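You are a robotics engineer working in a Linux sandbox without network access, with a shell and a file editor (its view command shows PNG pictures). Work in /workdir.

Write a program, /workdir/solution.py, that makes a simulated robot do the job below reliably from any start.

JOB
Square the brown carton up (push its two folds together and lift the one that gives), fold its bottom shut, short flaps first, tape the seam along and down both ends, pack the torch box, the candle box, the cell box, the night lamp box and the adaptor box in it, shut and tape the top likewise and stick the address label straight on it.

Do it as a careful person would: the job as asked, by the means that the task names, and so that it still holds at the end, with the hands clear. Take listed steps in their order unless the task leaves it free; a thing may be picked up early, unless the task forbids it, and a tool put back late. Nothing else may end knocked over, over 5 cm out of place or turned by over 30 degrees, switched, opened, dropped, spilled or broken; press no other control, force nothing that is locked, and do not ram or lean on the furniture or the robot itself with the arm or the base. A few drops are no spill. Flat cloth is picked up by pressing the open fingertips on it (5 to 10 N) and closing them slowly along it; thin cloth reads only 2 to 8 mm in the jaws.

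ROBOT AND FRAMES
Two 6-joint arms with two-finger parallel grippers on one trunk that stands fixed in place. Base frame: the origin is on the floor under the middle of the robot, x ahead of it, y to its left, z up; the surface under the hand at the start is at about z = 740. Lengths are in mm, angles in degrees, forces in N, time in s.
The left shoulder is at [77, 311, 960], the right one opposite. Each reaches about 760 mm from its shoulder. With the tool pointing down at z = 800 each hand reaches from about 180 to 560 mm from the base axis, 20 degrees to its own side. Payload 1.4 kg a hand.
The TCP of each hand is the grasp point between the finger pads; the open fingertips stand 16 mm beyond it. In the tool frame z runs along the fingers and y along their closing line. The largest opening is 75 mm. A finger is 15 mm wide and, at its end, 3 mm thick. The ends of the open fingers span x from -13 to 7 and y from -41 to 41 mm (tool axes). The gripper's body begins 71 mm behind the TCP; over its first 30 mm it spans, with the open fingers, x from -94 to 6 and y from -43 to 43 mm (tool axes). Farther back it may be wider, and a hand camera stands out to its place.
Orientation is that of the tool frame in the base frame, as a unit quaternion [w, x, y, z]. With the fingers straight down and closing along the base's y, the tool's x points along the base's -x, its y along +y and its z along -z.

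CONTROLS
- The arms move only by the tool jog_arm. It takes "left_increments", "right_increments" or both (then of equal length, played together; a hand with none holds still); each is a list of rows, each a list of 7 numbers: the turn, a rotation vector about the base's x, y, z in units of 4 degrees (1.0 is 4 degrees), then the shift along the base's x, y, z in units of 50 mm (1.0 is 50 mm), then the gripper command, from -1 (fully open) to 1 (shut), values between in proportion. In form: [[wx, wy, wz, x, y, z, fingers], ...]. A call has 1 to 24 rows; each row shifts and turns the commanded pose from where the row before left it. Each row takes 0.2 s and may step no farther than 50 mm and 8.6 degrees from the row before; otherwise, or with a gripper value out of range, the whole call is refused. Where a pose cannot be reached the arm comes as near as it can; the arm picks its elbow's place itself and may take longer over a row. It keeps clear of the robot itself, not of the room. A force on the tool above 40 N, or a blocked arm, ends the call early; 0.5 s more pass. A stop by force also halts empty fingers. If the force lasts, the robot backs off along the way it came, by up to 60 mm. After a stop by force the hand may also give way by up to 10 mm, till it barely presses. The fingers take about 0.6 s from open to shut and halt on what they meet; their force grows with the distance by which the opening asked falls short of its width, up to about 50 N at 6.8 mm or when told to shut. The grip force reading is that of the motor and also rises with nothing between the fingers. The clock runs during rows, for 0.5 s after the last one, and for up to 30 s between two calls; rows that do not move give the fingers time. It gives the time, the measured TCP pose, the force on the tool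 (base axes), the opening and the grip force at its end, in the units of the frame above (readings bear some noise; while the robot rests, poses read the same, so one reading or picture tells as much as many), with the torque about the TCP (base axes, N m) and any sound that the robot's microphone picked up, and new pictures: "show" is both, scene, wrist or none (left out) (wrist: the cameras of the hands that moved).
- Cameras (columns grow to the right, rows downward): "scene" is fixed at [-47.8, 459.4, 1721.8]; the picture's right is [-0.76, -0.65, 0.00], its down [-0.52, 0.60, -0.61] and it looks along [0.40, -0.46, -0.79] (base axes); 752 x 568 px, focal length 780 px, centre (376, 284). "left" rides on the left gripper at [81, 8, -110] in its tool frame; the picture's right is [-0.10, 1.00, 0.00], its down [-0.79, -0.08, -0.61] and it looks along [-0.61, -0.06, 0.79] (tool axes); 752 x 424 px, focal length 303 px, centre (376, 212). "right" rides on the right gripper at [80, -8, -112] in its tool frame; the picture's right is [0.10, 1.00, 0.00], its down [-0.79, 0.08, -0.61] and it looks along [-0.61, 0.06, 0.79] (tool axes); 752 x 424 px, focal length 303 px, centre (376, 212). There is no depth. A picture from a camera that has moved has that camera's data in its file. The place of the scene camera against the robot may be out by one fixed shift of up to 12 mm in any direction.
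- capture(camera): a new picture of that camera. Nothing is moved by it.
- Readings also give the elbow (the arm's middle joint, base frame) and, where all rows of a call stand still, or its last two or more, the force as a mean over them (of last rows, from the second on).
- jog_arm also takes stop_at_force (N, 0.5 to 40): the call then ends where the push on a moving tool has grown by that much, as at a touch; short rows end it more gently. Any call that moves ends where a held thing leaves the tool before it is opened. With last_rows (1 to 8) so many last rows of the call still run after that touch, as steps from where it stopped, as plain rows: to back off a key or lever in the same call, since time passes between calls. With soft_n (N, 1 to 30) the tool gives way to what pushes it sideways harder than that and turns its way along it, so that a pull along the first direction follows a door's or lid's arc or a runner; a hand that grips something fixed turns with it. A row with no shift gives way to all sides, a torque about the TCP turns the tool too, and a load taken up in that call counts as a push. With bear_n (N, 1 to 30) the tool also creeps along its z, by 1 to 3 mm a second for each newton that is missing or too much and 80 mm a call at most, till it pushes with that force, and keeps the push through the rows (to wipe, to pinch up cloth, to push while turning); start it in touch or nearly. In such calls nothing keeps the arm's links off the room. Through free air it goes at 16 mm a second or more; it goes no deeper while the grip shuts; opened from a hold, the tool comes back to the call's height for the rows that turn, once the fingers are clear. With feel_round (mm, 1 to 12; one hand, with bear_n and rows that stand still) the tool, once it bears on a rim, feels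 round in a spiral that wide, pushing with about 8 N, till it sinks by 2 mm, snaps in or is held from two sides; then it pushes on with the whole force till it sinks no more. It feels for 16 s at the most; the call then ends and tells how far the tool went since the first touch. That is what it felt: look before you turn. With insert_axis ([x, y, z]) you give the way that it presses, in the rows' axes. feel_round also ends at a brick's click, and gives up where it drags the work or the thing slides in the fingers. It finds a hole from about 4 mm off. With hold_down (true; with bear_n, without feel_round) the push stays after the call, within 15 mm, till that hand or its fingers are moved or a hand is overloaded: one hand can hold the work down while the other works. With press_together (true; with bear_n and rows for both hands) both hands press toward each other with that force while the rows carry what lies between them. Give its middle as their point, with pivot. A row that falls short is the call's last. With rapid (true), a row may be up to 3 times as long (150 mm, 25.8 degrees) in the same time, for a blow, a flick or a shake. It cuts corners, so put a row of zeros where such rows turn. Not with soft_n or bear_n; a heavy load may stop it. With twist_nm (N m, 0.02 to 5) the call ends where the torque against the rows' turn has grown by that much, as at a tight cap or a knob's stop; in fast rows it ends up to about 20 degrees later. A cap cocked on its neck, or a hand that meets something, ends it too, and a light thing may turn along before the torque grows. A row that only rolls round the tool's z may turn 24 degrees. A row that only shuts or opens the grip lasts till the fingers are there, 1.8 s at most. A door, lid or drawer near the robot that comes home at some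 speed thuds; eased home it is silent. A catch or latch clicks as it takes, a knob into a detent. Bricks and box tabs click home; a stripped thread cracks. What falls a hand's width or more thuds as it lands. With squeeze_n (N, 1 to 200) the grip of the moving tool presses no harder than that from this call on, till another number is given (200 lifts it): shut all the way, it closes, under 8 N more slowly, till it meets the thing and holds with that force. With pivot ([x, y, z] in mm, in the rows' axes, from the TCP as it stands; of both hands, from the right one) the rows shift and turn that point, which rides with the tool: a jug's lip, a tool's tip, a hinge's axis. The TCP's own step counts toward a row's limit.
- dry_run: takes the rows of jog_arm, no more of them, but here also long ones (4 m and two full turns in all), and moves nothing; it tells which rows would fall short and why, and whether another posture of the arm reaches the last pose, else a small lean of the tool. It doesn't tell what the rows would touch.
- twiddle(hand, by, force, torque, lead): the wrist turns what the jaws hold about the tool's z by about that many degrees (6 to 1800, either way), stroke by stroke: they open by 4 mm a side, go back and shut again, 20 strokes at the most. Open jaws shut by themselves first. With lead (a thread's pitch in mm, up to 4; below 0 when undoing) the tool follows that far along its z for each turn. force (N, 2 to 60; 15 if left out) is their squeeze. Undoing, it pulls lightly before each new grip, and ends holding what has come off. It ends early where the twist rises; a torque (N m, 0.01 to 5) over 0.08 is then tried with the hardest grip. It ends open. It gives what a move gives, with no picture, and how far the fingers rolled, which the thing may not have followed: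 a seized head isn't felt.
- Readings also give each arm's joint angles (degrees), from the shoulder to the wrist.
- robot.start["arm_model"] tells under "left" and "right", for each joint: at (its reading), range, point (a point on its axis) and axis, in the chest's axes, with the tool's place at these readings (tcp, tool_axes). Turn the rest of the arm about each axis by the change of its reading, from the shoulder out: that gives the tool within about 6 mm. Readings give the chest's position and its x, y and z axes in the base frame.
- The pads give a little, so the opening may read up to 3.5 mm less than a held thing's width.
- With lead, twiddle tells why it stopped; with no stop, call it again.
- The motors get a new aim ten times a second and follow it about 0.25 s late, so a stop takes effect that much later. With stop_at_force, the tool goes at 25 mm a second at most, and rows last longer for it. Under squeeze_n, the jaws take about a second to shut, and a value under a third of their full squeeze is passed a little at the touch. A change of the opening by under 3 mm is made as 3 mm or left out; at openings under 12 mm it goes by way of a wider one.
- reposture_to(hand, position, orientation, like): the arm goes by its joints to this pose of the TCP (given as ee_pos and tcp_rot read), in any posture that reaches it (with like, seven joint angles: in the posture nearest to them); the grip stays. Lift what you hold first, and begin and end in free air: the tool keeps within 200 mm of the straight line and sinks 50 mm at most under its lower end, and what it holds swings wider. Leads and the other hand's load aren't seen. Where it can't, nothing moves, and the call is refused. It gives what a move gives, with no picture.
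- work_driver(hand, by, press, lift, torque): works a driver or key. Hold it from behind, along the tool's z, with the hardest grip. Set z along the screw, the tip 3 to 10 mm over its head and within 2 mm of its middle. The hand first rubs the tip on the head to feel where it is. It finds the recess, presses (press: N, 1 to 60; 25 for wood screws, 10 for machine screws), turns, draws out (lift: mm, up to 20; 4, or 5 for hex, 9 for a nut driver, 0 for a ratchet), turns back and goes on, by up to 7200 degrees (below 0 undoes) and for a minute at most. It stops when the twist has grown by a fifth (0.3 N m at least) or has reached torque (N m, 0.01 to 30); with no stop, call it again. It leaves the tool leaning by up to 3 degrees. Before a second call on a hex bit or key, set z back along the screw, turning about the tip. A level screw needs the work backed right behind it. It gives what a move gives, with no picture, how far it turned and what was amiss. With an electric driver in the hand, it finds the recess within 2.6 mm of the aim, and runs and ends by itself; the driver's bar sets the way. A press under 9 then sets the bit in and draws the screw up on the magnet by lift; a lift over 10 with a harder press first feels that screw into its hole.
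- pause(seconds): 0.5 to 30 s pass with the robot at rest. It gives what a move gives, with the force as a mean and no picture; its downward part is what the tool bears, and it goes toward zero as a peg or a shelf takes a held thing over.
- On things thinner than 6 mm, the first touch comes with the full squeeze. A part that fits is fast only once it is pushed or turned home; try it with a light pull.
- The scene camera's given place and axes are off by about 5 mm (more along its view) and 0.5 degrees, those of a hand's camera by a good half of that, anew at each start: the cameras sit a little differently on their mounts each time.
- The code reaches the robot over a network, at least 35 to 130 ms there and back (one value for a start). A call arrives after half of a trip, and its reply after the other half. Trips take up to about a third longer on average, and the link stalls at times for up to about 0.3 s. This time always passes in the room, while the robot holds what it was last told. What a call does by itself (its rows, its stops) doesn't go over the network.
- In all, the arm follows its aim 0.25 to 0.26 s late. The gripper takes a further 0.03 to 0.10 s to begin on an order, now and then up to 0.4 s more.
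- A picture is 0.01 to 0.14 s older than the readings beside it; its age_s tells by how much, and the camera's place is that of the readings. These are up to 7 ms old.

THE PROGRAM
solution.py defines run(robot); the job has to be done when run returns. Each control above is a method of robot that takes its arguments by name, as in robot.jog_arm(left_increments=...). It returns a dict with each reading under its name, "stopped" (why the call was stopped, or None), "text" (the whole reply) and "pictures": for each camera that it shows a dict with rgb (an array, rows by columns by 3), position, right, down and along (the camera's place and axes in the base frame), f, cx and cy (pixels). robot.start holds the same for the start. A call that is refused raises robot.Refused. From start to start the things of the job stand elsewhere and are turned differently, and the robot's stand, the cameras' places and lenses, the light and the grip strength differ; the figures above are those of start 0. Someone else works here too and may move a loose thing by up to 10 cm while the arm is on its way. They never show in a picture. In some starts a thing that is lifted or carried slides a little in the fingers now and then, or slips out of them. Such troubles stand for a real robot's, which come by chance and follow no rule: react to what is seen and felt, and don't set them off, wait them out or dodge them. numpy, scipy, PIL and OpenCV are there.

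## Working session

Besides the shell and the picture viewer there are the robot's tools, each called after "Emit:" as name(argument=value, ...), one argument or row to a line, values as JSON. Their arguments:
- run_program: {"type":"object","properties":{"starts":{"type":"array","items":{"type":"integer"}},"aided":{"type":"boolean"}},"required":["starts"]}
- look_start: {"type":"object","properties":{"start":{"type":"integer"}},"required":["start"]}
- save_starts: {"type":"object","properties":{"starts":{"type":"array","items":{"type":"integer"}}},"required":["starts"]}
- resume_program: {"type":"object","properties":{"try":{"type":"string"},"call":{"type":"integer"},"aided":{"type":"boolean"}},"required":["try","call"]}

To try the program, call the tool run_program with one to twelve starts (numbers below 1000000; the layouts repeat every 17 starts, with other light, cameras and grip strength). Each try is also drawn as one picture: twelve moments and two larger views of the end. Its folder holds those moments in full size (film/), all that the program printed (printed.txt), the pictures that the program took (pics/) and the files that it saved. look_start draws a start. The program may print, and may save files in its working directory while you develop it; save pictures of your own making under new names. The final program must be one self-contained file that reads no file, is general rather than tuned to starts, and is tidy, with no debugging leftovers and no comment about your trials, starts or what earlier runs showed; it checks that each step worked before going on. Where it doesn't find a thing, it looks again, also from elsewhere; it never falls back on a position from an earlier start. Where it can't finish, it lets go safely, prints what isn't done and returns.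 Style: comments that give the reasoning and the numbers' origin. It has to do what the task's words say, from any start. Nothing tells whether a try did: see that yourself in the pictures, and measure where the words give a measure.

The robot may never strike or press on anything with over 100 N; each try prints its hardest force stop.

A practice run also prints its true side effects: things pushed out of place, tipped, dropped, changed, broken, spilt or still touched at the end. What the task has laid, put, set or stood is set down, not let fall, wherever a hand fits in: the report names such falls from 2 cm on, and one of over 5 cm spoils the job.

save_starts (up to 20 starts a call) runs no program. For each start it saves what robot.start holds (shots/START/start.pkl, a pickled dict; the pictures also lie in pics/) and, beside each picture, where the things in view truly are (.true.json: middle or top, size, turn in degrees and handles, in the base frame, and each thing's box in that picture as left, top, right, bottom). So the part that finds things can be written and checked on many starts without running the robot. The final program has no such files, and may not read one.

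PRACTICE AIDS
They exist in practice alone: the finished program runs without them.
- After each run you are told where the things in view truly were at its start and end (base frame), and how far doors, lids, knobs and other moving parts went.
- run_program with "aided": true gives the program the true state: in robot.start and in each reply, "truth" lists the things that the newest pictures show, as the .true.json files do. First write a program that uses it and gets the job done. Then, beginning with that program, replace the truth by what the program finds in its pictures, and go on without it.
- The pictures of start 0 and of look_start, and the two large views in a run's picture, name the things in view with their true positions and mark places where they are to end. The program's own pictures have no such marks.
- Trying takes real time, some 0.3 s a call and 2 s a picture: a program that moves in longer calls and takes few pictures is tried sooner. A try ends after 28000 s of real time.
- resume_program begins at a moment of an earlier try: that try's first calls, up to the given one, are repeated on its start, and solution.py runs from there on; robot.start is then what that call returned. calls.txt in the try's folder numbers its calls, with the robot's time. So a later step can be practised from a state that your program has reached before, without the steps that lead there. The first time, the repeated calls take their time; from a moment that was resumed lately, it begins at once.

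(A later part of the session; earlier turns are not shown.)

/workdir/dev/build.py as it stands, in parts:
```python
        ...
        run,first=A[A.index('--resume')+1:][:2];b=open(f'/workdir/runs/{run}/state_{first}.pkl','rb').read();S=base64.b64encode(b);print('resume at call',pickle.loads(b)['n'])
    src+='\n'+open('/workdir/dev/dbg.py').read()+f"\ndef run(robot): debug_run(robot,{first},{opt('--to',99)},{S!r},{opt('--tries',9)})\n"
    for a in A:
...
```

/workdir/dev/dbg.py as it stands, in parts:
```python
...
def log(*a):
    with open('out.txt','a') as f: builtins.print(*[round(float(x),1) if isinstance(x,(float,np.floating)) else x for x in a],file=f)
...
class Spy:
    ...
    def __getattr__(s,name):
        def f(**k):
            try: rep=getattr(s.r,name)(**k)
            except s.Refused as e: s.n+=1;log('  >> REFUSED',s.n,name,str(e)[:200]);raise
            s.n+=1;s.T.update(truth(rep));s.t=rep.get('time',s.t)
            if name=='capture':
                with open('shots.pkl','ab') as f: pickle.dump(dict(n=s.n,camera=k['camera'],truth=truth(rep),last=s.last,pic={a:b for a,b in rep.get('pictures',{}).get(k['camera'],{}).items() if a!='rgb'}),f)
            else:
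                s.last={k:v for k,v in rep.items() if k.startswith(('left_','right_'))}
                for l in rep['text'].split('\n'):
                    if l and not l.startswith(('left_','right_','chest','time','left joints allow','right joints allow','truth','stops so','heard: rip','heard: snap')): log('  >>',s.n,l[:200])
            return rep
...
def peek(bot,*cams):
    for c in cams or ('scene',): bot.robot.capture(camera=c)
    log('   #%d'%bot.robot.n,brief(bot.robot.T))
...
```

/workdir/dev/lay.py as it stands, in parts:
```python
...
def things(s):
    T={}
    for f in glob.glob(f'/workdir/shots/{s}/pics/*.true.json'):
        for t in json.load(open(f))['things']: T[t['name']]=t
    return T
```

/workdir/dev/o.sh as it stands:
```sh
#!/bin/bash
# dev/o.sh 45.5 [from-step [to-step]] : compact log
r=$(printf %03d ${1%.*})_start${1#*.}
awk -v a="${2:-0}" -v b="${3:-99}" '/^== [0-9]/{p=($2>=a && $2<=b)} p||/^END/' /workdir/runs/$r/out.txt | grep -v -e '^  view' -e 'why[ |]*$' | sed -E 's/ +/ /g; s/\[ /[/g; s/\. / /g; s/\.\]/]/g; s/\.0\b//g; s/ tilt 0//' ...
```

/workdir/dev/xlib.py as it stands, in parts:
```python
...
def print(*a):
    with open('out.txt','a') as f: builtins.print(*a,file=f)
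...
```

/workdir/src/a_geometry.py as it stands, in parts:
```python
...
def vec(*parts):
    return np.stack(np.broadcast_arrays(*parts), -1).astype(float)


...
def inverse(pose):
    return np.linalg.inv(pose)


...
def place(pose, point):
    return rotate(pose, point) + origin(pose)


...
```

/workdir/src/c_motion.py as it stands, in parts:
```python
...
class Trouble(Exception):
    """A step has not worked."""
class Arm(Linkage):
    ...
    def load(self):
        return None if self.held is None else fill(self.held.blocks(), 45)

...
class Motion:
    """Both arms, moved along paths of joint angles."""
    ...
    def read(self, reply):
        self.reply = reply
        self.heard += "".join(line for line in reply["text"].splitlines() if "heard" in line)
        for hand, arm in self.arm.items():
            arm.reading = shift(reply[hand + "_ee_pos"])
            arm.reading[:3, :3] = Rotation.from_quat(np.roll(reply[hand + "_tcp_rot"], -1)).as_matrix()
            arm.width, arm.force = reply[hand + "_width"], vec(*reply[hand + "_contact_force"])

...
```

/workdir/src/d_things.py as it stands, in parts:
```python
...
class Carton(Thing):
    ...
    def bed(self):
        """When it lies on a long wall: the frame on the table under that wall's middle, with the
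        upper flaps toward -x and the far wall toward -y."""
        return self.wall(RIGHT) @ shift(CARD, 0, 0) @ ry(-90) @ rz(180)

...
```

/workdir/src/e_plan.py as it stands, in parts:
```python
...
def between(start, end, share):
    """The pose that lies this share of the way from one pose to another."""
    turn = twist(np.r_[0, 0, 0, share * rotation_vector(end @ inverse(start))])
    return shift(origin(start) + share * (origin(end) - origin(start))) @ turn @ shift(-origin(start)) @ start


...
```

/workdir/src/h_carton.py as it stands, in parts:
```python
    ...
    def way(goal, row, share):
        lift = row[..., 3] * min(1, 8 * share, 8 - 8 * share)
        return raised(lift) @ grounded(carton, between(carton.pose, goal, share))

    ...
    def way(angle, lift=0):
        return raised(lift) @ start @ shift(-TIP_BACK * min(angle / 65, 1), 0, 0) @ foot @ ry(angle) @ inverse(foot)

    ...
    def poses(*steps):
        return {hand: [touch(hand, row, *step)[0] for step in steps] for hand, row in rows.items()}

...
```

```bash
cd /workdir; cat > /tmp/a.py <<'E'
import pickle,sys,numpy as np
np.set_printoptions(precision=1,suppress=True,linewidth=200)
def shots(r):
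    f=open(f'/workdir/runs/{r}/shots.pkl','rb');o=[]
    while 1:
        try:o.append(pickle.load(f))
        except EOFError:return o
for r,ns in (('049_start22',(61,68,100,133,164)),('049_start18',range(118,180))):
  for s in shots(r):
    if s['n'] in ns:
        L=s['last'];print(r[-2:],s['n'],*[np.array(L[h+k]) for h in ('left','right') for k in ('_joint angles','_contact_force')])
E
python /tmp/a.py; W=170 dev/o.sh 49.18 0 1 | head -70
```

```text
22 61 [ 56.6  30.7   0.  123.7  15.2 100.3 -34.7] [-3.4  0.3 13.7] [ -4.6  19.2   0.  132.7   8.9  55.1   6.8] [0.  0.  0.9]
22 68 [ 57.1  30.7   0.  123.7  15.5 101.5 -34.6] [ 0.5 -0.2  1.4] [ -2.9  27.6   0.  134.4  -2.   57.2   9.5] [-0.9 -0.1 -0.2]
22 100 [ 56.4  29.9   0.  125.4  13.  101.3 -36.9] [-0.5 -0.2 -0.5] [ -2.6  27.1   0.  135.8  -3.5  57.5  11.3] [-0.5  0.2 -0.3]
22 133 [ 54.8  30.    0.  125.9  12.  100.4 -39.5] [-2.3  0.4 16.6] [  5.4  13.1   0.  133.8   4.8  60.2  21. ] [ 1.  -5.5 -1.6]
22 164 [  1.1  36.2   0.  133.  -15.2  51.1  25.4] [-0.2  1.1 -0.3] [23.5 26.1  0.  94.7 42.  69.2 29.2] [-0.1 -3.3  2.8]
18 120 [ 45.2  21.9   0.  141.9  -0.1  97.8 -71.4] [-2.5  1.7 19. ] [ 14.4  17.8   0.  131.8  13.1  59.4  36.1] [ -0.9 -11.   -5.4]
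18 126 [ 52.9 -24.9   0.  119.4  43.5 145.3 -46.3] [ 0.1 -0.1 -0.9] [ 38.  -26.    0.  127.   51.4 113.2 -11.1] [ 0.7 -1.2 -0.8]
18 127 [ 52.9 -24.9   0.  119.4  43.5 145.3 -46.3] [ 0.1 -0.1 -0.9] [ 38.  -26.    0.  127.   51.4 113.2 -11.1] [ 0.7 -1.2 -0.8]
18 128 [ 52.9 -24.9   0.  119.4  43.5 145.3 -46.3] [ 0.1 -0.1 -0.9] [ 38.  -26.    0.  127.   51.4 113.2 -11.1] [ 0.7 -1.2 -0.8]
18 139 [ 24.9 -25.8   0.  129.6  39.6 111.7 -35.3] [ 1.2 -0.3  1.3] [ 59.4  -7.6   0.  130.6  52.4  94.1 -20. ] [-0.3  0.8 -0.5]
18 140 [ 24.9 -25.8   0.  129.6  39.6 111.7 -35.3] [ 1.2 -0.3  1.3] [ 59.4  -7.6   0.  130.6  52.4  94.1 -20. ] [-0.3  0.8 -0.5]
18 141 [ 24.9 -25.8   0.  129.6  39.6 111.7 -35.3] [ 1.2 -0.3  1.3] [ 59.4  -7.6   0.  130.6  52.4  94.1 -20. ] [-0.3  0.8 -0.5]
18 152 [ 25.3   1.4   0.  111.   52.4  98.8 -12.3] [ 1.6 -0.7 -0.4] [ 32.7 -39.7   0.  129.2  50.1 112.9 -26.8] [0.4 0.3 0.7]
18 153 [ 25.3   1.4   0.  111.   52.4  98.8 -12.3] [ 1.6 -0.7 -0.4] [ 32.7 -39.7   0.  129.2  50.1 112.9 -26.8] [0.4 0.3 0.7]
18 154 [ 25.3   1.4   0.  111.   52.4  98.8 -12.3] [ 1.6 -0.7 -0.4] [ 32.7 -39.7   0.  129.2  50.1 112.9 -26.8] [0.4 0.3 0.7]
18 157 [ 48.1  10.6   0.  143.    5.8 104.9 -67.5] [-0.1  0.2  1.2] [  9.   21.8   0.  138.7  11.3  60.3  27.3] [-1.5  0.3  0.3]
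18 158 [ 48.1  10.6   0.  143.    5.8 104.9 -67.5] [-0.1  0.2  1.2] [  9.   21.8   0.  138.7  11.3  60.3  27.3] [-1.5  0.3  0.3]
18 159 [ 48.1  10.6   0.  143.    5.8 104.9 -67.5] [-0.1  0.2  1.2] [  9.   21.8   0.  138.7  11.3  60.3  27.3] [-1.5  0.3  0.3]
18 170 [ 46.3  21.5   0.  141.3   3.4  98.6 -67.2] [-5.3  0.8 16.7] [  9.   21.9   0.  138.6  11.3  60.3  27.3] [-1.1 -0.3  1.7]
18 177 [ 46.6  20.9   0.  142.7   0.9  99.3 -67. ] [0.5 0.2 0.1] [ 10.5  28.2   0.  136.4   5.   55.7  31.3] [ 1.3 -0.5  0.4]

== 0 squaring the carton call 43 t=62 cpu=11
 see #48 carton 0.93 [287 -85 745] -90.6 c 1 [0 0 0 0] err [-1 -0 -0] | [285, -4, 742] yaw -91 lw=2 rw=2
 plan square up [17 -1 14.1 -10 -23.2 134.3 91.3 -20.4] risk 0.64
 plan stand the carton [431.7 47.9 -38.9] risk 0.79
 why risk10:15 | | | | | | | |
 plan reach the candle box [1.2 0 -0 -0.2 280.3 223.3 -97 ] risk 0.56
 why risk150:223 | | | | | palm:5 |
 by left 0
 see #52 candle box 0.93 [296 193 755] -8.3 err [-2 3 0] -0.3
 width 46
 plan reach the cell box [0.9 30.3 3.1 0.5 566.8 364.6 -6.6] risk 0.20
 by left 0
 see #63 cell box 0.94 [464 218 752] 19.2 err [0 4 0] 0.2
 width 48.6
 plan reach the adaptor box [-6.1 19.7 1.9 0.9 366.2 346.7 -25.4] risk 0.26
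 by left 0
 see #75 adaptor box 0.95 [516 39 760] 19.5 err [-0 2 0] -0.6
 width 49.4
 plan slide the carton [1.5 38.1 -0.4 -0.1 42.6 -1.1] risk 0.00
 see #97 carton 0.96 [392 1 747] -113.6 c 2.4 [0 0 0 0] err [-1 -2 -0] | [420, 78, 742] yaw -113 lw=2 rw=2
 plan stand the carton [430.7 50 -39.9] risk 0.47
 plan square up [17 -0.7 10 -10 -11.9] risk 0.06
 see #102 carton 0.92 [391 4 747] -113.8 c 2.3 [0 1 -1 -1] err [-3 0 0] | [420, 78, 742] yaw -113 lw=2 rw=2
 slid [-124.1 10.2 8.4]
 pin 2.2 7 0.6 3 #111 [422, 76, 742] yaw -114 lw=2 rw=2
 13 [2 -7 -3] 42.9
 25 [3 -5 -10] 42.9
 36 [17 -4 -19] 43.7 #120 [432, 86, 772] yaw -109 tilt 13 bbf=3 lbf=2 lw=16 rbf=-2 rw=16
 >> 121 stopped (left hand): the force on the tool passed its limit at 45 N (the readings are from after the stop); the commanded pose is now the measured one
 see #128 carton 0.93 [419 22 748] -113.8 c 3.2 [0 0 0 0] err [1 -0 -0] | [445, 97, 742] yaw -113 lw=2 rw=2
 plan square up [18.1 -0.5 -1.7 4.1 -4.2 -14.4 -14.6 0.8] risk 0.13
 plan stand the carton [431.9 50 -39.5] risk 0.47
 plan slide the carton [0.2 -1.9 0.5 -5.1 -3.8 2 ] risk 0.00
 see #141 carton 0.96 [414 21 746] -118.4 c 1.7 [0 0 0 0] err [2 2 -0] | [444, 91, 742] yaw -118 lw=2 rw=2
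 plan square up [17.9 -1.4 5.9 -10 -14.2 -15.1 -21.1 5.4] risk 0.10
 plan stand the carton [427.7 50.7 -39.5] risk 0.47
 plan slide the carton [-0.6 -2.2 0.7 -3 2 0.6] risk 0.00
 see #154 carton 0.94 [396 18 747] -110.7 c 2.9 [0 0 0 0] err [1 0 -0] | [418, 94, 742] yaw -110 lw=2 rw=2
 plan stand the carton [431.3 49.9 -39.8] risk 0.46
 plan square up [17 0.2 -1.6 -10 -25.7] risk 0.06
 see #159 carton 0.89 [394 20 748] -110.4 c 2.4 [1 -2 -0 -0] err [-1 2 1] | [418, 94, 742] yaw -110 lw=2 rw=2
 slid [-124.9 -0.9 7.4]
 pin 2.3 7 -0.5 3.1 #170 [421, 93, 742] yaw -111 lw=2 rw=2
 >> 175 stopped in row 4 (right hand): the force on the tool passed its limit at 40 N (the readings are from after the stop); the commanded pose is now the measured one
!! TROUBLE stopped in row 4 (right hand): the force on the tool passed its limit at 40 N (the readings are from after the stop); the commanded pose is now the measured on
 >> 182 left hand out of reach, approached as far as the arm can: row 3 (row 3: joint 4 at its end (1 is at the shoulder); short by 22 mm and 4 degrees)
 see #188 carton 0.98 [406 12 747] -115.8 c 2.6 [0 0 0 0] err [0 -2 -0] | [435, 87, 742] yaw -115 lw=2 rw=2
 plan stand the carton [429.3 50.8 -39.3] risk 0.46
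 plan square up [17 -4.7 19.4 -10 -17.5] risk 0.05
 see #193 carton 0.93 [404 11 747] -116.4 c 2.2 [1 -1 0 2] err [-1 -3 1] | [435, 87, 742] yaw -115 lw=2 rw=2
 slid [-124.7 20.8 7.6]
 pin 2.2 7 0.9 3 #201 [438, 85, 742] yaw -117 lw=2 rw=2
 13 [1 -5 -2] 42.2
 25 [3 -5 -7] 42.6
 36 [14 -3 -22] 43.3 #210 [446, 89, 752] yaw -114 tilt 4 bbf=4 lw=22 rbf=-2 rw=22
 see #218 carton 0.97 [419 15 754] -114.3 c 7.9 [0 0 0 0] err [-0 -1 -0] | [446, 89, 742] yaw -114 lw=7 rw=7
 plan square up [11.4 7.9 0 -0.1 -16.2] risk 0.02
 see #223 carton 0.95 [423 16 752] -113.6 c 6.7 [-2 1 -1 5] err [3 1 -0] | [446, 89, 742] yaw -114 lw=7 rw=7
 19 [4 3 4] 42.6
 31 [3 0 -4] 42.9
 42 [-2 -4 -14] 43.7
 54 [2 -1 2] 43.3
 65 [3 -1 -3] 46.7
 77 [2 1 -4] 55.5
 88 [2 3 -7] 69.5
 100 [2 -0 -1] 68.4 #238 [449, 98, 743] yaw -114 tilt 1 lw=97 rw=97
 112 [3 0 5] 66.9
 124 [3 -1 6] 71.1
 135 [3 -4 1] 73.7 #244 [449, 99, 742] yaw -114 lw=99 rw=135
```

```bash
cd /workdir; cat dev/pic.py; python dev/pic.py 2 1 49.22:68,164 49.18:120,210
```

```text
"""python dev/pic.py cols scale [@l,t,r,b] RUN:n,n,n ...  -> /tmp/m.png  (RUN like 41.12)"""
import sys,cv2,numpy as np,pickle,glob,os
exec(open('/workdir/dev/data.py').read().split('def rgb')[0])
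cols,k=int(sys.argv[1]),float(sys.argv[2]);ims=[];crop=None
if os.path.exists('/tmp/m.png'): os.remove('/tmp/m.png')
for a in sys.argv[3:]:
    if a[0]=='@': crop=[int(v) for v in a[1:].split(',')] if a[1:] else None;continue
    r,ns=a.split(':');S=shots('%03d_start%s'%(int(r.split('.')[0]),r.split('.')[1]))
    for n in ns.split(','):
        s=min(S,key=lambda s:abs(s['n']-int(n)));im=cv2.imread(s['file'])
        if crop: im=im[crop[1]:crop[3],crop[0]:crop[2]]
        im=np.uint8(255*(cv2.resize(im,None,fx=k,fy=k,interpolation=cv2.INTER_AREA if k<1 else cv2.INTER_CUBIC)/255.)**.8);cv2.putText(im,'%s #%d'%(r,s['n']),(3,14),0,.5,(0,255,255));ims.append(im)
h,w=(max(i.shape[j] for i in ims) for j in (0,1));ims=[np.pad(i,((0,h-i.shape[0]),(0,w-i.shape[1]),(0,0))) for i in ims]
while len(ims)%cols: ims.append(ims[0]*0)
cv2.imwrite('/tmp/m.png',np.vstack([np.hstack(ims[i:i+cols]) for i in range(0,len(ims),cols)]))
```

View /tmp/m.png

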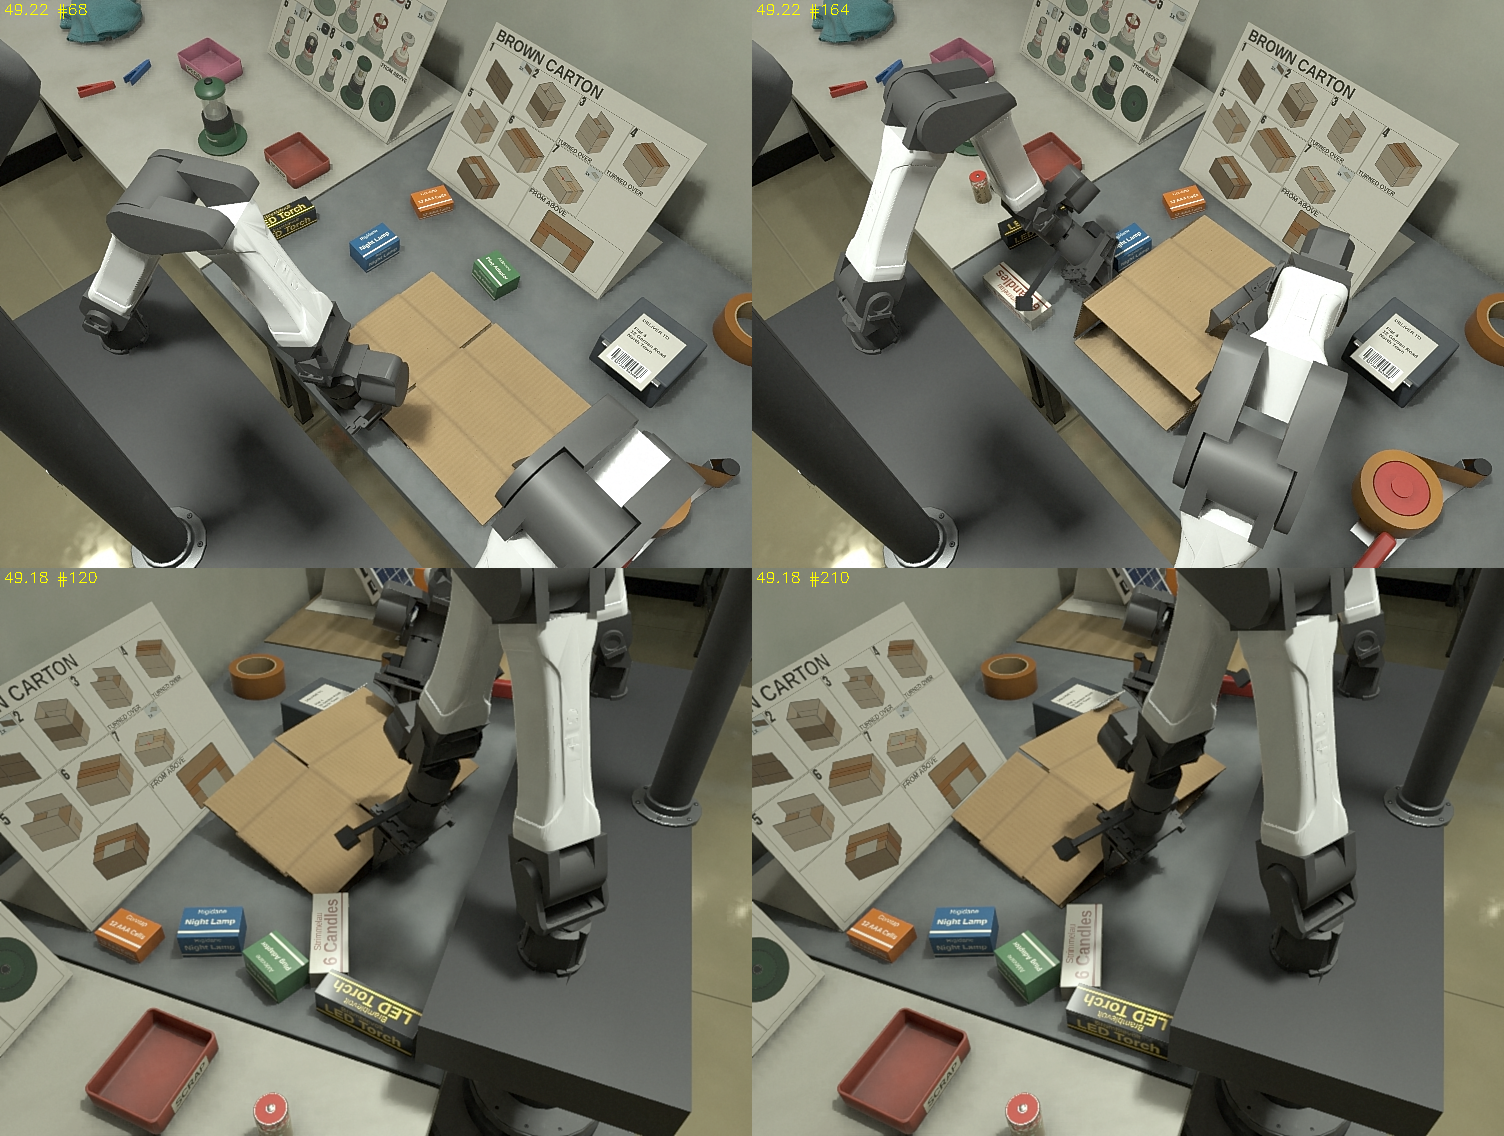

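```bash
cd /workdir; grep -l "passed its limit" runs/*/out.txt runs/*/printed.txt 2>/dev/null | tr '\n' ' '; echo
```

```text
runs/037_start5/out.txt runs/049_start18/out.txt runs/049_start22/out.txt 
```

```bash
cd /workdir; grep -n "^def \|^class " dev/t0.py dev/t1.py | tr '\n' ' '; echo; ls runs | sed 's/_start/./' | tr '\n' ' '
```

```text
dev/t0.py:1:class X(Planner): dev/t0.py:51:def touching(R,point,way,opening=0): dev/t0.py:57:def tip(P,at=(0,0,16)): return P@shift(-vec(*at)) dev/t0.py:60:def gunat(C,s,z,phi,b=0): return C@shift(s,b,z)@ry(phi)@rx(90)@shift(-ROLLER)@GRASP dev/t0.py:61:def gstep(x,C,s,z,phi,F=(0,0),gain=1): dev/t0.py:65:def holdgun(x,g): dev/t0.py:67:def hold_down(x,C,s0,s1,guns,heights): dev/t0.py:75:def view(h,target,dist,az,el): dev/t0.py:78:def peek(x,target,az0,az1,pat='carton|tape',dist=270,h='left'): dev/t0.py:81:def gservo(x,C,s,z,phi,n,F): dev/t0.py:88:def press_top(x,C,guns,F=14): dev/t0.py:94:def press_look(x,C,guns,target,F=14): dev/t0.py:105:def cway(c,C0,to,u,lift=12): dev/t0.py:109:def carry(x,h,side,level,to): dev/t0.py:121:def quarter(x,pt=(-90,15),N=4): dev/t0.py:139:def grip(size,r): return shift(r[...,0],0,size[2]/2-min(20,size[2]-8))@ry(-r[...,1])@DOWN@shift(0,0,-16) dev/t0.py:140:def facing(h,P,turn=0): dev/t0.py:142:def pick(x,h,n,T,g): dev/t0.py:145:def drop(x,h,n,t,T,g,w): dev/t0.py:147:def sync(x,n,*cams): dev/t0.py:150:def stage(x,n,h='left',turn=0): dev/t0.py:158:def pack(x,n,again=True): dev/t1.py:1:class Pusher: dev/t1.py:7:def pushers(x,sides,lasts,extra=lambda P:0,ys=(0,0)): dev/t1.py:17:def meet(x,P): dev/t1.py:20:def push(x,P,angles): dev/t1.py:27:def leave(x,P,rest): 
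002.6 003.6 004.6 005.5 005.6 005.9 006.6 007.6 008.6 009.5 010.5 011.5 012.5 013.5 014.5 015.5 016.5 017.5 018.5 019.5 020.5 021.5 022.5 023.5 024.5 025.5 026.5 027.5 028.5 029.5 030.5 031.5 032.5 033.5 034.5 035.5 036.5 037.5 038.5 039.5 040.0 040.1 040.10 040.11 040.13 040.2 040.3 040.4 040.6 040.7 040.8 040.9 041.12 041.14 041.15 041.16 041.5 042.1 042.14 042.16 042.5 043.0 043.5 044.1 044.14 044.16 044.5 045.1 045.14 045.16 045.5 046.5 047.5 048.5 049.18 049.22 049.31 049.33 
```

```bash
cd /workdir; cat dev/build.py; python - <<'E'
p='/workdir/dev/dbg.py';s=open(p).read()
s=s.replace("""                s.last={k:v for k,v in rep.items() if k.startswith(('left_','right_'))}
                for l""","""                s.last={k:v for k,v in rep.items() if k.startswith(('left_','right_'))}
                with open('trace.pkl','ab') as f: pickle.dump((s.n,name,k,s.last,[fr.name for fr in traceback.extract_stack()[-8:-1]]),f)
                for l""")
open(p,'w').write(s)
E
cat > dev/x50.py <<'E'
_send=Motion.send
def send(bot,poses,**o):
    if bot.robot.n!=65: return _send(bot,poses,**o)
    arm=bot.arm['right'];bed=bot.things['carton'].bed();way=[arm.command]+list(poses['right']);spot=vec(7,-21,16)
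    for a,b in zip(way,way[1:]):
        for u in (.25,.5,.75,1):
            _send(bot,{'right':[between(a,b,u)]})
            log(place(inverse(bed)@arm.command,spot),place(inverse(bed)@arm.reading,spot),place(inverse(bed)@arm.pose,spot),arm.force,bot.reply['right_moment'],arm.width,bot.arm['left'].force)
    peek(bot,'right');raise Trouble('x')
Motion.send=send
E
python dev/build.py debug --to 1 --tries 1 --resume 049_start22 0 dev/x50.py
```

```text
"""python dev/build.py final | debug [--to K] [--tries N] [--resume RUN K] [extra.py]"""
import sys,glob,re,base64,pickle
A=sys.argv[1:];src=''.join(open(f).read() for f in sorted(glob.glob('/workdir/src/[a-z]_*.py')))
def opt(k,d): return A[A.index(k)+1] if k in A else d
if A[0]=='final': src=''.join(l for l in src.splitlines(True) if '# DEBUG' not in l)
else:
    S=None;first=0
    if '--resume' in A:
        run,first=A[A.index('--resume')+1:][:2];b=open(f'/workdir/runs/{run}/state_{first}.pkl','rb').read();S=base64.b64encode(b);print('resume at call',pickle.loads(b)['n'])
    src+='\n'+open('/workdir/dev/dbg.py').read()+f"\ndef run(robot): debug_run(robot,{first},{opt('--to',99)},{S!r},{opt('--tries',9)})\n"
    for a in A:
        if a.endswith('.py'): src+=open('/workdir/dev/'+a).read()
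compile(src,'s','exec');open('/workdir/solution.py','w').write(src)
resume at call 43Traceback (most recent call last):
  File "/workdir/dev/build.py", line 12, in <module>
    if a.endswith('.py'): src+=open('/workdir/dev/'+a).read()
                               ~~~~^^^^^^^^^^^^^^^^^^^
FileNotFoundError: [Errno 2] No such file or directory: '/workdir/dev/dev/x50.py'
```

Emit:
resume_program(
  try="049_start22",
  call=43,
  aided=true,
)

```text
start 22: the program ran to its end; ended at 1293 s after 823 calls; force stops 0; side effects: none; picture: runs/050_start22/film.png
truly, at the start (base frame, mm): brown carton middle [410.0, 35.0, 742.0], turned -90.0 degrees; torch box middle [402.0, 399.0, 759.0], turned -8.0 degrees; brown carton inside top [365.0, 35.0, 818.0], turned -90.0 degrees; candle box middle [284.0, 288.0, 755.0], turned 93.0 degrees; cell box middle [648.0, 256.0, 752.0], turned -21.0 degrees; night lamp box middle [490.0, 240.0, 760.0], turned -4.0 degrees; adaptor box middle [606.0, 55.0, 760.0], turned -100.0 degrees; address label middle [630.0, -210.0, 815.0], turned -90.0 degrees; leaking battery middle [375.0, 530.0, 771.0], turned -90.0 degrees; lantern hood middle [455.0, 680.0, 874.0], turned -90.0 degrees; lantern globe middle [455.0, 680.0, 834.0], turned -90.0 degrees; reflector middle [455.0, 680.0, 820.0], turned -90.0 degrees; lamp unit middle [455.0, 680.0, 821.0], turned -90.0 degrees; red tape gun middle [439.0, -351.0, 769.0], turned 2.0 degrees; screw collar middle [455.0, 680.0, 797.0], turned -90.0 degrees; lantern base middle [455.0, 680.0, 766.0], turned -90.0 degrees
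truly, at the end (base frame, mm): brown carton middle [389.0, -29.0, 792.0], turned 151.0 degrees; address label middle [418.0, 39.0, 846.0], turned -119.0 degrees; red tape gun middle [437.0, -350.0, 769.0], turned 3.0 degrees; brown carton right top flap middle [360.0, 77.0, 839.0], turned to 90.0 degrees (shut 90.0, open 0.0); leaking battery middle [375.0, 530.0, 771.0], turned -90.0 degrees; brown carton back top flap middle [440.0, 74.0, 843.0], turned to 90.3 degrees (shut 90.0, open 0.0); brown carton right wall middle [326.0, 94.0, 792.0], turned to 87.4 degrees (shut 90.0, open 0.0); brown carton back wall middle [458.0, 108.0, 792.0], turned to 92.6 degrees (shut 90.0, open 0.0); lantern hood middle [455.0, 680.0, 874.0], turned -90.0 degrees; brown carton front top flap middle [408.0, 4.0, 843.0], turned to 90.3 degrees (shut 90.0, open 0.0); scrap tray middle [525.0, 515.0, 755.0], turned -93.0 degrees; lantern globe middle [455.0, 680.0, 834.0], turned -90.0 degrees
truly, parts that move: brown carton right bottom flap turns from 90 (shut) to 0 (open) degrees: -0 at the start, -0.3 to 151.8 on the way, 89.7 at the end; brown carton right wall turns from 90 (shut) to 0 (open) degrees: 2 at the start, 2 to 134.6 on the way, 87.4 at the end; brown carton back bottom flap turns from 90 (shut) to 0 (open) degrees: 0 at the start, -15.1 to 90.3 on the way, 90 at the end; brown carton back wall turns from 90 (shut) to 0 (open) degrees: 178 at the start, 45.4 to 178 on the way, 92.6 at the end; brown carton back top flap turns from 90 (shut) to 0 (open) degrees: 0 at the start, -0.8 to 90.4 on the way, 90.3 at the end; brown carton left top flap turns from 90 (shut) to 0 (open) degrees: 0 at the start, -2.5 to 101 on the way, 90 at the end; brown carton left wall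 turns from 90 (shut) to 0 (open) degrees: 2 at the start, 2 to 134.3 on the way, 87.4 at the end; brown carton left bottom flap turns from 90 (shut) to 0 (open) degrees: 0 at the start, 0 to 147.8 on the way, 89.7 at the end
```

```bash
cd /workdir; W=150 dev/o.sh 50.22 | grep -v "why" | head -190
```

```text
== 0 squaring the carton call 41 t=117 cpu=15
 see #46 carton 0.94 [412 -40 745] -90 c 1.5 [0 0 0 0] err [-0 -1 -0] | [410, 35, 742] yaw -90 lw=2 rw=2
 plan stand the carton [429 -10.3 -39.5] risk 0.24
 plan square up [17 -2.4 20.6 19.1 -38.7] risk 0.04
 see #51 carton 0.97 [416 -39 746] -90.6 c 1.4 [0 2 0 2] err [5 -0 -0] | [410, 35, 742] yaw -90 lw=2 rw=2
 slid [-124.9 20.4 7.2]
 pin 0.7 7 -0.7 2.9 #61 [410, 35, 742] yaw -90 lw=2 rw=2
 13 [3 -6 -2] 42.3
 25 [7 -4 -1] 42.3
 36 [5 -0 -1] 42.3 #70 [414, 42, 742] yaw -88 bbf=2 lw=35 rw=35
 see #78 carton 0.96 [420 -30 759] -88 c 12 [0 0 0 0] err [1 1 -0] | [414, 42, 742] yaw -88 lw=12 rw=12
 plan square up [17.5 8.8 0 3.6 -25.7] risk 0.04
 see #83 carton 0.95 [418 -30 758] -88 c 11.5 [-0 0 -1 -0] err [-1 1 -0] | [414, 42, 742] yaw -88 lw=12 rw=12
 25 [-2 9 9] 41.8
 37 [-1 7 8] 42.3
 50 [-1 5 5] 42.6
 62 [-0 -1 -4] 43.8
 75 [0 -5 -11] 52.5
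 87 [3 -5 -17] 66.4
 100 [-2 3 -12] 73.7 #97 [415, 55, 743] yaw -88 tilt 1 lw=88 rw=88
 112 [-2 -1 2] 66.7
 124 [-1 -3 4] 70.2
 135 [-0 -4 5] 73.1 #103 [415, 56, 742] yaw -88 lw=134 rw=134
 see #110 carton 0.93 [416 50 818] -87.2 c 91 [0 0 0 0] err [-0 -1 -0] | [414, 49, 742] yaw -87 lw=91 rw=91
== 1 standing it up call 110 t=226 cpu=19
 plan stand the carton [428.2 -7.3 -39.2] risk 0.24
 plan carry the carton [-65 -32.1 1 14 20.6] risk 0.13
 by left 1
 see #115 carton 0.97 [416 50 818] -87.5 c 90.8 [0 1 -1 2] err [-0 -1 -0] | [414, 49, 742] yaw -87 lw=91 rw=91
 see #127 carton 0.96 [425 -4 865] -39.3 c 84.9 [-0 -1 -0 3] err [1 -0 -2] | [369, -59, 866] yaw -39 tilt 90 ftf=2 lw=84 rw=84
 plan stand the carton [429.9 -9.9 -39.6] risk 0.24
== 2 folding its bottom call 127 t=254 cpu=25
 plan fold the flaps [28 15.4 -3.9 -2.1 -14.1 -80.3 -1 26.6 13.7 33.5 19.4 0.7 46.6 -0.1] risk 0.90
 see #133 carton 0.94 [425 -2 867] -38.7 c 84.6 [-1 -1 -1 1] err [1 1 0] | [369, -59, 866] yaw -39 tilt 90 ftf=2 lw=84 rw=84
 6 l [-4 -0 -1] 2.8 r [-7 -2 -0] 2
 20 l [6 0 -8] 4.7 r [8 -2 -7] 4.4 #139 [369, -59, 866] yaw -39 tilt 90 ftf=2 lbf=12 lw=84 rbf=8 rw=84
 40 l [3 -1 -8] 5.5 r [9 -0 -7] 7.1 #141 [370, -58, 866] yaw -39 tilt 90 ftf=2 lbf=38 lw=84 rbf=27 rw=84
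 60 l [4 -0 -9] 6.7 r [3 -1 -5] 8
 80 l [-5 -1 8] 5.1 r [-14 -6 4] 3.7
 100 l [-4 1 2] 3.8 r [-4 -6 3] 2.4
 120 l [-1 -1 -0] 3.5 r [4 1 -2] 3.6
 135 l [-4 -1 -1] 2.2 r [3 4 -8] 4.7
 150 l [5 -0 -1] 3.6 r [-3 4 -8] 3.9
 150 l [-4 -0 -2] 2.3 r [-2 4 -8] 3.2 #149 [369, -57, 866] yaw -39 tilt 90 bbf=-3 fbf=-2 ftf=2 lbf=147 lw=88 rbf=152 rw=88
 see #156 carton 0.94 [422 -0 864] -39.1 c 87 [93 -3 94 -1] err [1 -0 -2] | [368, -58, 866] yaw -39 tilt 90 bbf=-3 fbf=-2 lbf=95 lw=87 rbf=96 rw=87
 plan fold the flaps [4.1 49 -23.9 -20.1 -0.1 -71.5 -2.5 8.4 34.7 12.1 30.7 -2.1 -45.2 -2.8] risk 0.17
 see #162 carton 0.97 [421 -1 865] -38.9 c 87.2 [92 -3 88 -2] err [-0 -1 -0] | [368, -58, 866] yaw -39 tilt 90 bbf=-3 fbf=-2 lbf=95 lw=87 rbf=96 rw=87
 4 l [-5 4 -4] 2.5 r [-6 -2 -2] 2.2
 12 l [3 4 -4] 3.5 r [4 -2 -8] 3.4
 25 l [11 4 -7] 6.9 r [11 -3 -13] 6.6 #168 [367, -57, 866] yaw -39 tilt 90 bbf=9 fbf=10 lbf=89 lw=87 rbf=91 rw=87
 42 l [7 4 -8] 9.1 r [10 -6 -15] 9.7 #170 [368, -57, 866] yaw -39 tilt 90 bbf=32 btf=2 fbf=26 lbf=89 lw=87 rbf=91 rw=87
 60 l [-6 4 -8] 7.3 r [-9 -8 -13] 7
 72 l [-7 3 3] 5.2 r [-9 -6 -3] 4.4
 82 l [-2 3 3] 4.6 r [-2 -4 -2] 3.8
 89 l [1 0 2] 4.9 r [-2 -2 -4] 3.4
 89 l [1 0 1] 5.1 r [-2 -0 -5] 2.9 #176 [369, -55, 866] yaw -39 tilt 90 bbf=90 btf=3 fbf=90 lbf=90 lw=88 rbf=91 rw=88
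 see #183 carton 0.93 [423 3 864] -39.1 c 87.6 [89 53 89 51] err [1 0 -2] | [369, -55, 866] yaw -39 tilt 90 bbf=53 btf=3 fbf=53 lbf=89 lw=87 rbf=91 rw
== 3 taping its bottom call 183 t=347 cpu=36
 see #186 gun 0.96 [347 -372 769] 2.1 err [-0 -1 0] 0.2
 see #189 gun 0.91 [347 -371 769] 2.5 err [-1 1 0] 0.7
 plan lay the gun down [289 -214.7 -73.3] risk 0.01
 see #203 gun 0.89 [288 -218 769] -73.1 err [-0 -3 0] 0
 see #209 carton 0.97 [425 2 865] -38.8 c 87.4 [89 51 92 51] err [3 -1 -1] | [369, -55, 866] yaw -39 tilt 90 bbf=53 btf=2 fbf=53 lbf=89 lw=87 rbf=91 r
 held gun [1.6 -0.1 0.1] [-0 0.2 -0.1] 1.9
 see #213 gun 0.75 [555 -99 1218] -46.9 err [1 -1 -1] 1.2 tilt 89
 see #213 gun 0.00 [555 -99 1219] -44.6 err [0 -1 1] 3.5 tilt 89
 (150.5, 0, 85) [150.9 -0.6 3.4] -0.1 
 plan hold the carton [-70 0 0 -2.9 28.9 0 ] risk 0.01
 see #218 carton 0.96 [423 3 866] -38.9 c 87.7 [89 52 91 52] err [2 -1 0] | [369, -55, 866] yaw -39 tilt 90 bbf=53 btf=2 fbf=53 lbf=89 lw=87 rbf=91 rw
 hold [-84.1 0 -4.1] #223 [369, -55, 866] yaw -39 tilt 90 bbf=90 btf=2 fbf=90 lbf=90 lw=87 rbf=91 rw=87
 (137.5, -47, 85) [138.8 -1.7 -46.3] 0 
 (125.5, -47, 85) [119.1 -1.3 -52.3] -0.2 
 (125.5, -26, 85) [119.3 -3.4 -36.2] -1 rip
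 (125.5, -5, 85) [119.6 -1.5 -13.9] -0.8 
 (104, 18, 75) [103.1 3.4 15.3] 0.2 
 (104, 12, 72) [91.5 2.9 10.1] 0.2 snap, rip
 (80, 12, 72) [83.8 0.8 10 ] 0.1 
 (60, 12, 72) [58.9 0.5 9.8] 0 rip #232 [369, -55, 866] yaw -39 tilt 90 bbf=90 btf=2 fbf=90 lbf=90 lw=87 rbf=91 rw=87
 truth tilt 90
 plan hold the carton [-4.8 55 35.1 0 38.4 -18.6] risk 0.10
 (20, 12, 62) [16.4 0.4 9.8] 0.2 rip
 (-25, 12, 55) [-23.1 -1.8 9.6] -0.3 rip
 (-60, 12, 55) [-59.2 -0.7 10 ] -0.2 rip
 (-85, 12, 50) [-84 -0.2 10.2] -0 rip
 (-103, 12, 45) [-102.4 0.3 10.2] -0 rip #242 [369, -56, 866] yaw -39 tilt 90 bbf=90 btf=2 fbf=90 lbf=90 lw=87 rbf=91 rw=87
 truth tilt 90
 (-137.5, -22, 45) [-135.9 -1.6 -25.3] -0.2 
 (-137.5, -20, 45) [-136.5 -1.6 -22.5] -0.4 
 (-125.5, -20, 45) [-124.1 -1.2 -17.3] 0.2 rip
 (-125.5, -35, 45) [-124.4 0.5 -28.4] 0.7 
 (-125.5, -50, 45) [-124.3 -0.1 -46.3] 0.4 rip #248 [369, -56, 866] yaw -39 tilt 90 bbf=90 btf=2 fbf=90 lbf=90 lw=87 rbf=91 rw=87
 (-150.5, -45, 56) [-153.2 3.9 -41.6] 0.9 
 (-160.5, 20, 75) [-164.2 6.2 23.9] 1.1 
 (-160.5, 60, 75) [-163.6 4.1 63.8] 1.1 snap
 (-160.5, 100, 75) [-163.8 5.8 106.7] 1.6 
 plan lay the gun down [286.3 -215.5 -72.3] risk 0.01
!! TROUBLE the tape has a gap #262 [369, -56, 866] yaw -39 tilt 90 bbf=90 btf=2 fbf=90 lbf=90 lw=87 rbf=91 rw=87
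 see #269 gun 0.97 [286 -214 769] -72.2 err [0 -0 0] -0.1
 see #272 gun 0.87 [285 -216 769] -71.8 err [0 -2 0] 0.3
 see #279 carton 0.96 [422 2 864] -39.1 c 87.8 [90 88 90 88] err [0 -1 -3] | [369, -56, 866] yaw -39 tilt 90 bbf=90 btf=2 fbf=90 lbf=90 lw=87 rbf=91 r
 held gun [0.4 0.3 0.8] [0.7 0.1 -0.2] 1.5
 see #283 gun 0.79 [551 -102 1219] -45.5 err [1 -0 -0] 0.6 tilt 89
 see #283 gun 0.00 [550 -103 1220] -44.2 err [1 -1 -0] 1.9 tilt 89
 (150.5, 0, 85) [150.5 0.5 1.8] -0.1 
 plan hold the carton [-70 0 0 -2.6 29 0 ] risk 0.01
 see #288 carton 0.92 [421 4 866] -39 c 88.5 [90 88 90 89] err [0 1 -0] | [369, -56, 866] yaw -39 tilt 90 bbf=90 btf=2 fbf=90 lbf=90 lw=87 rbf=91 rw=8
 hold [-98.7 0.8 -4.2] #293 [369, -56, 866] yaw -39 tilt 90 bbf=90 btf=2 fbf=90 lbf=90 lw=87 rbf=91 rw=87
 (137.5, -47, 85) [136.7 -1.3 -47.2] -0.1 
 (125.5, -47, 85) [121.7 -0.7 -49.7] -0.2 rip
 (125.5, -26, 85) [121.7 -1.9 -33.1] -0.7 
 (125.5, -5, 85) [122.3 -0.9 -13.2] -0.7 rip
 (104, 18, 75) [106.2 2.9 19.2] 0.4 
 (104, 12, 72) [91.2 1.5 10.8] -0.1 rip
 (80, 12, 72) [82.7 -0.4 10.6] -0.3 rip
 (60, 12, 72) [61 0.3 10.7] -0.2  #302 [369, -56, 866] yaw -39 tilt 90 bbf=90 btf=2 fbf=90 lbf=90 lw=87 rbf=91 rw=87
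 truth tilt 90
 plan hold the carton [-20 55 30.7 0 33.8 -11.8] risk 0.14
 (20, 12, 62) [15.5 1 10.4] -0.1 rip
 (-25, 12, 55) [-22 -0.7 10.4] -0.1 rip
 (-60, 12, 55) [-57 0 10.8] -0.3 rip
 (-85, 12, 50) [-87.5 2.2 11 ] 0.1 rip
 (-103, 12, 45) [-102 0.6 11 ] -0.1 rip #312 [368, -56, 866] yaw -39 tilt 90 bbf=90 btf=2 fbf=90 lbf=90 lw=87 rbf=91 rw=87
 truth tilt 90
 (-137.5, -22, 45) [-135.4 0.2 -22.1] 0.1 
 (-137.5, -20, 45) [-137.7 -0.4 -23.1] -0.2 
 (-125.5, -20, 45) [-121.3 -2.6 -15 ] 0.1 rip
 (-125.5, -35, 45) [-121.3 -3.2 -31 ] -0.1 
 (-125.5, -50, 45) [-121.9 -2.6 -46.6] -0.2 
 (-137.5, -50, 45) [-138.5 0.1 -47.1] 0.2 
 (-137.5, -20, 45) [-141.9 3.1 -16.3] 0.7 
 (-125.5, -20, 45) [-121.7 -2.2 -14.9] -0.1 
 (-125.5, -35, 45) [-121.9 0.2 -26.7] 0.6 rip
 (-125.5, -50, 45) [-122.2 1.4 -41.1] 0.7 rip #323 [368, -56, 866] yaw -39 tilt 90 bbf=90 btf=2 fbf=90 lbf=90 lw=87 rbf=91 rw=87
 (-150.5, -45, 56) [-148.6 -2 -48.1] -0.5 
 (-160.5, 20, 75) [-160.2 -1.7 17.7] -0.1 
 (-160.5, 60, 75) [-159.9 -1.7 56.1] -0.2 snap
 (-160.5, 100, 75) [-160 -2.4 98 ] -0.2 
 plan lay the gun down [285.3 -218.3 -72.7] risk 0.01
== 4 turning it over call 337 t=572 cpu=53
 see #342 carton 0.96 [419 7 864] -38.2 c 87.5 [90 89 90 90] err [1 -1 -3] | [366, -51, 866] yaw -38 tilt 90 bbf=90 fbf=90 lbf=90 lw=87 rbf=91 rw=87
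 plan turn the carton over [-68.9 35.5 26.4 0 -17.7 43.9 38.9 0.3] risk 0.26
 see #348 carton 0.94 [421 9 864] -38.6 c 87.6 [90 91 90 88] err [3 2 -3] | [366, -51, 866] yaw -38 tilt 90 bbf=90 fbf=90 lbf=90 lw=87 rbf=91 rw=87
 see #359 carton 0.94 [497 -52 850] 52.3 c 87.7 [90 89 90 90] err [0 -1 -3] | [446, -111, 853] yaw 51 tilt 87 bbf=90 fbf=90 lbf=90 lw=87 rbf=90 rw=87
 plan stand the carton [420 40.5 -26 ] risk 0.39
 plan carry the carton [3.9 40.8 0.3 14 1.7] risk 0.01
 by right 0
 see #364 carton 0.92 [497 -52 850] -132 c 92 [-2 0 2 -0] err [1 -1 -3] | [446, -111, 853] yaw 51 tilt 87 bbf=90 fbf=90 lbf=90 lw=87 rbf=90 rw=87
 see #376 carton 0.96 [421 43 792] -26.5 c 92.5 [-1 -1 2 1] err [-0 -0 -0] | [388, -27, 792] yaw 154 tilt 90 bbf=90 fbf=90 lbf=90 lw=87 rbf=90 rw=87
 plan stand the carton [417.9 42 -26.1] risk 0.39
== 5 packing the torch box call 376 t=637 cpu=64
 see #380 torch box 0.93 [403 401 759] -8.4 err [-2 1 0] -0.2
 plan reach the torch box [-0.2 4.1 0.3 -0 494.5 364.1 -0.6] risk 0.02
 by left 0
 see #383 torch box 0.93 [405 403 759] -8.4 err [-0 3 0] -0.2
 width 37.1
 plan pack the torch box [32.6 39.8 10.8 2.7 -8.1 -24.9 3.3 -20.9 -14.2] risk 0.53
 see #394 torch box 0.93 [496 366 759] -0.1 err [2 3 0] 0.1
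 width 37.1
 held torch box [0.4 -0.2 1.8] [-0.4 -0.1 -0.2] 2.3
 see #404 torch box 0.92 [456 27 964] -26.1 err [2 -3 -0] 0.1 tilt 1
 see #404 torch box 0.00 [455 28 966] -26.5 err [1 -2 2] -0.3 tilt 1
 see #407 carton 0.97 [422 44 792] -26.5 c 92.9 [-1 1 2 0] err [1 0 -0] | [388, -27, 792] yaw 154 tilt 90 bbf=90 fbf=90 lbf=90 lw=87 rbf=90 rw=87
 plan pack the torch box [11.2 3.9 -5.8 -30.6 4 -20.5 -1.1] risk 0.38 #415 [393, -28, 792] yaw 153 tilt 90 bbf=90 fbf=90 lbf=90 ltf=-2 lw=87 rbf=90 rw
 slot ('tor', array([39., -36., -26]), 3)
== 6 packing the candle box call 415 t=693 cpu=73
 see #418 candle box 0.95 [287 290 755] -86.8 err [-0 1 0] 0.3
 plan pack the candle box [33.7 37.4 10.4 -3.2 -1.8 -21.2 3.4 -11.1 22 ] risk 0.70
 see #421 candle box 0.94 [286 203 755] -86.6 err [-1 -1 0] -0.5
!! TROUBLE the candle box has been moved #422 [393, -28, 792] yaw 153 tilt 90 bbf=90 fbf=90 lbf=90 ltf=-2 lw=87 rbf=90 rw=87
 see #429 candle box 0.95 [286 204 755] -86.6 err [-1 -0 0] -0.4
 plan pack the candle box [32.9 42 11.2 0.4 -5.8 -10.3 4.2 -19.4 0.1] risk 0.88
 see #432 candle box 0.91 [287 202 755] -86.8 err [0 -2 0] -0.6
 width 45.8
 held candle box [4.2 -0.2 1.6] [-0 1.7 -0.1] 6
 see #440 candle box 0.76 [451 30 954] -26.5 err [-1 -1 -2] -0.4 tilt 1
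 see #440 candle box 0.00 [454 30 958] -26.6 err [1 -2 2] -0.5 tilt 1
 see #443 carton 0.96 [426 44 792] -27.9 c 93.1 [-2 3 2 -0] err [-2 2 -0] | [393, -28, 792] yaw 153 tilt 90 bbf=90 fbf=90 lbf=90 ltf=-2 lw=87 rbf=90 r
 plan pack the candle box [12 0.8 -3.3 -25.6 14.8 -15.7 -5.4] risk 0.53
 slot ('can', array([38., 31., -30]), 0)
== 7 packing the cell box call 451 t=751 cpu=86
 see #454 cell box 0.93 [654 259 752] -21.5 err [3 3 0] -0.3
 plan reach the cell box [0.2 29.1 0.1 0.6 407 359.3 1.2] risk 0.03
 by left 0
 see #457 cell box 0.91 [653 258 752] -21.1 err [2 2 0] 0.1
 width 47.8
 plan pack the cell box [6.1 -3.7 11.2 -17.9 -7.2 -1.7 -0.8 12.2 22.5] risk 0.57
 see #469 cell box 0.92 [402 358 752] 2.2 err [-1 1 0] 0.3
 width 47.8
 held cell box [-0.6 0.1 0.7] [-0.1 1 0.1] 1.4
```

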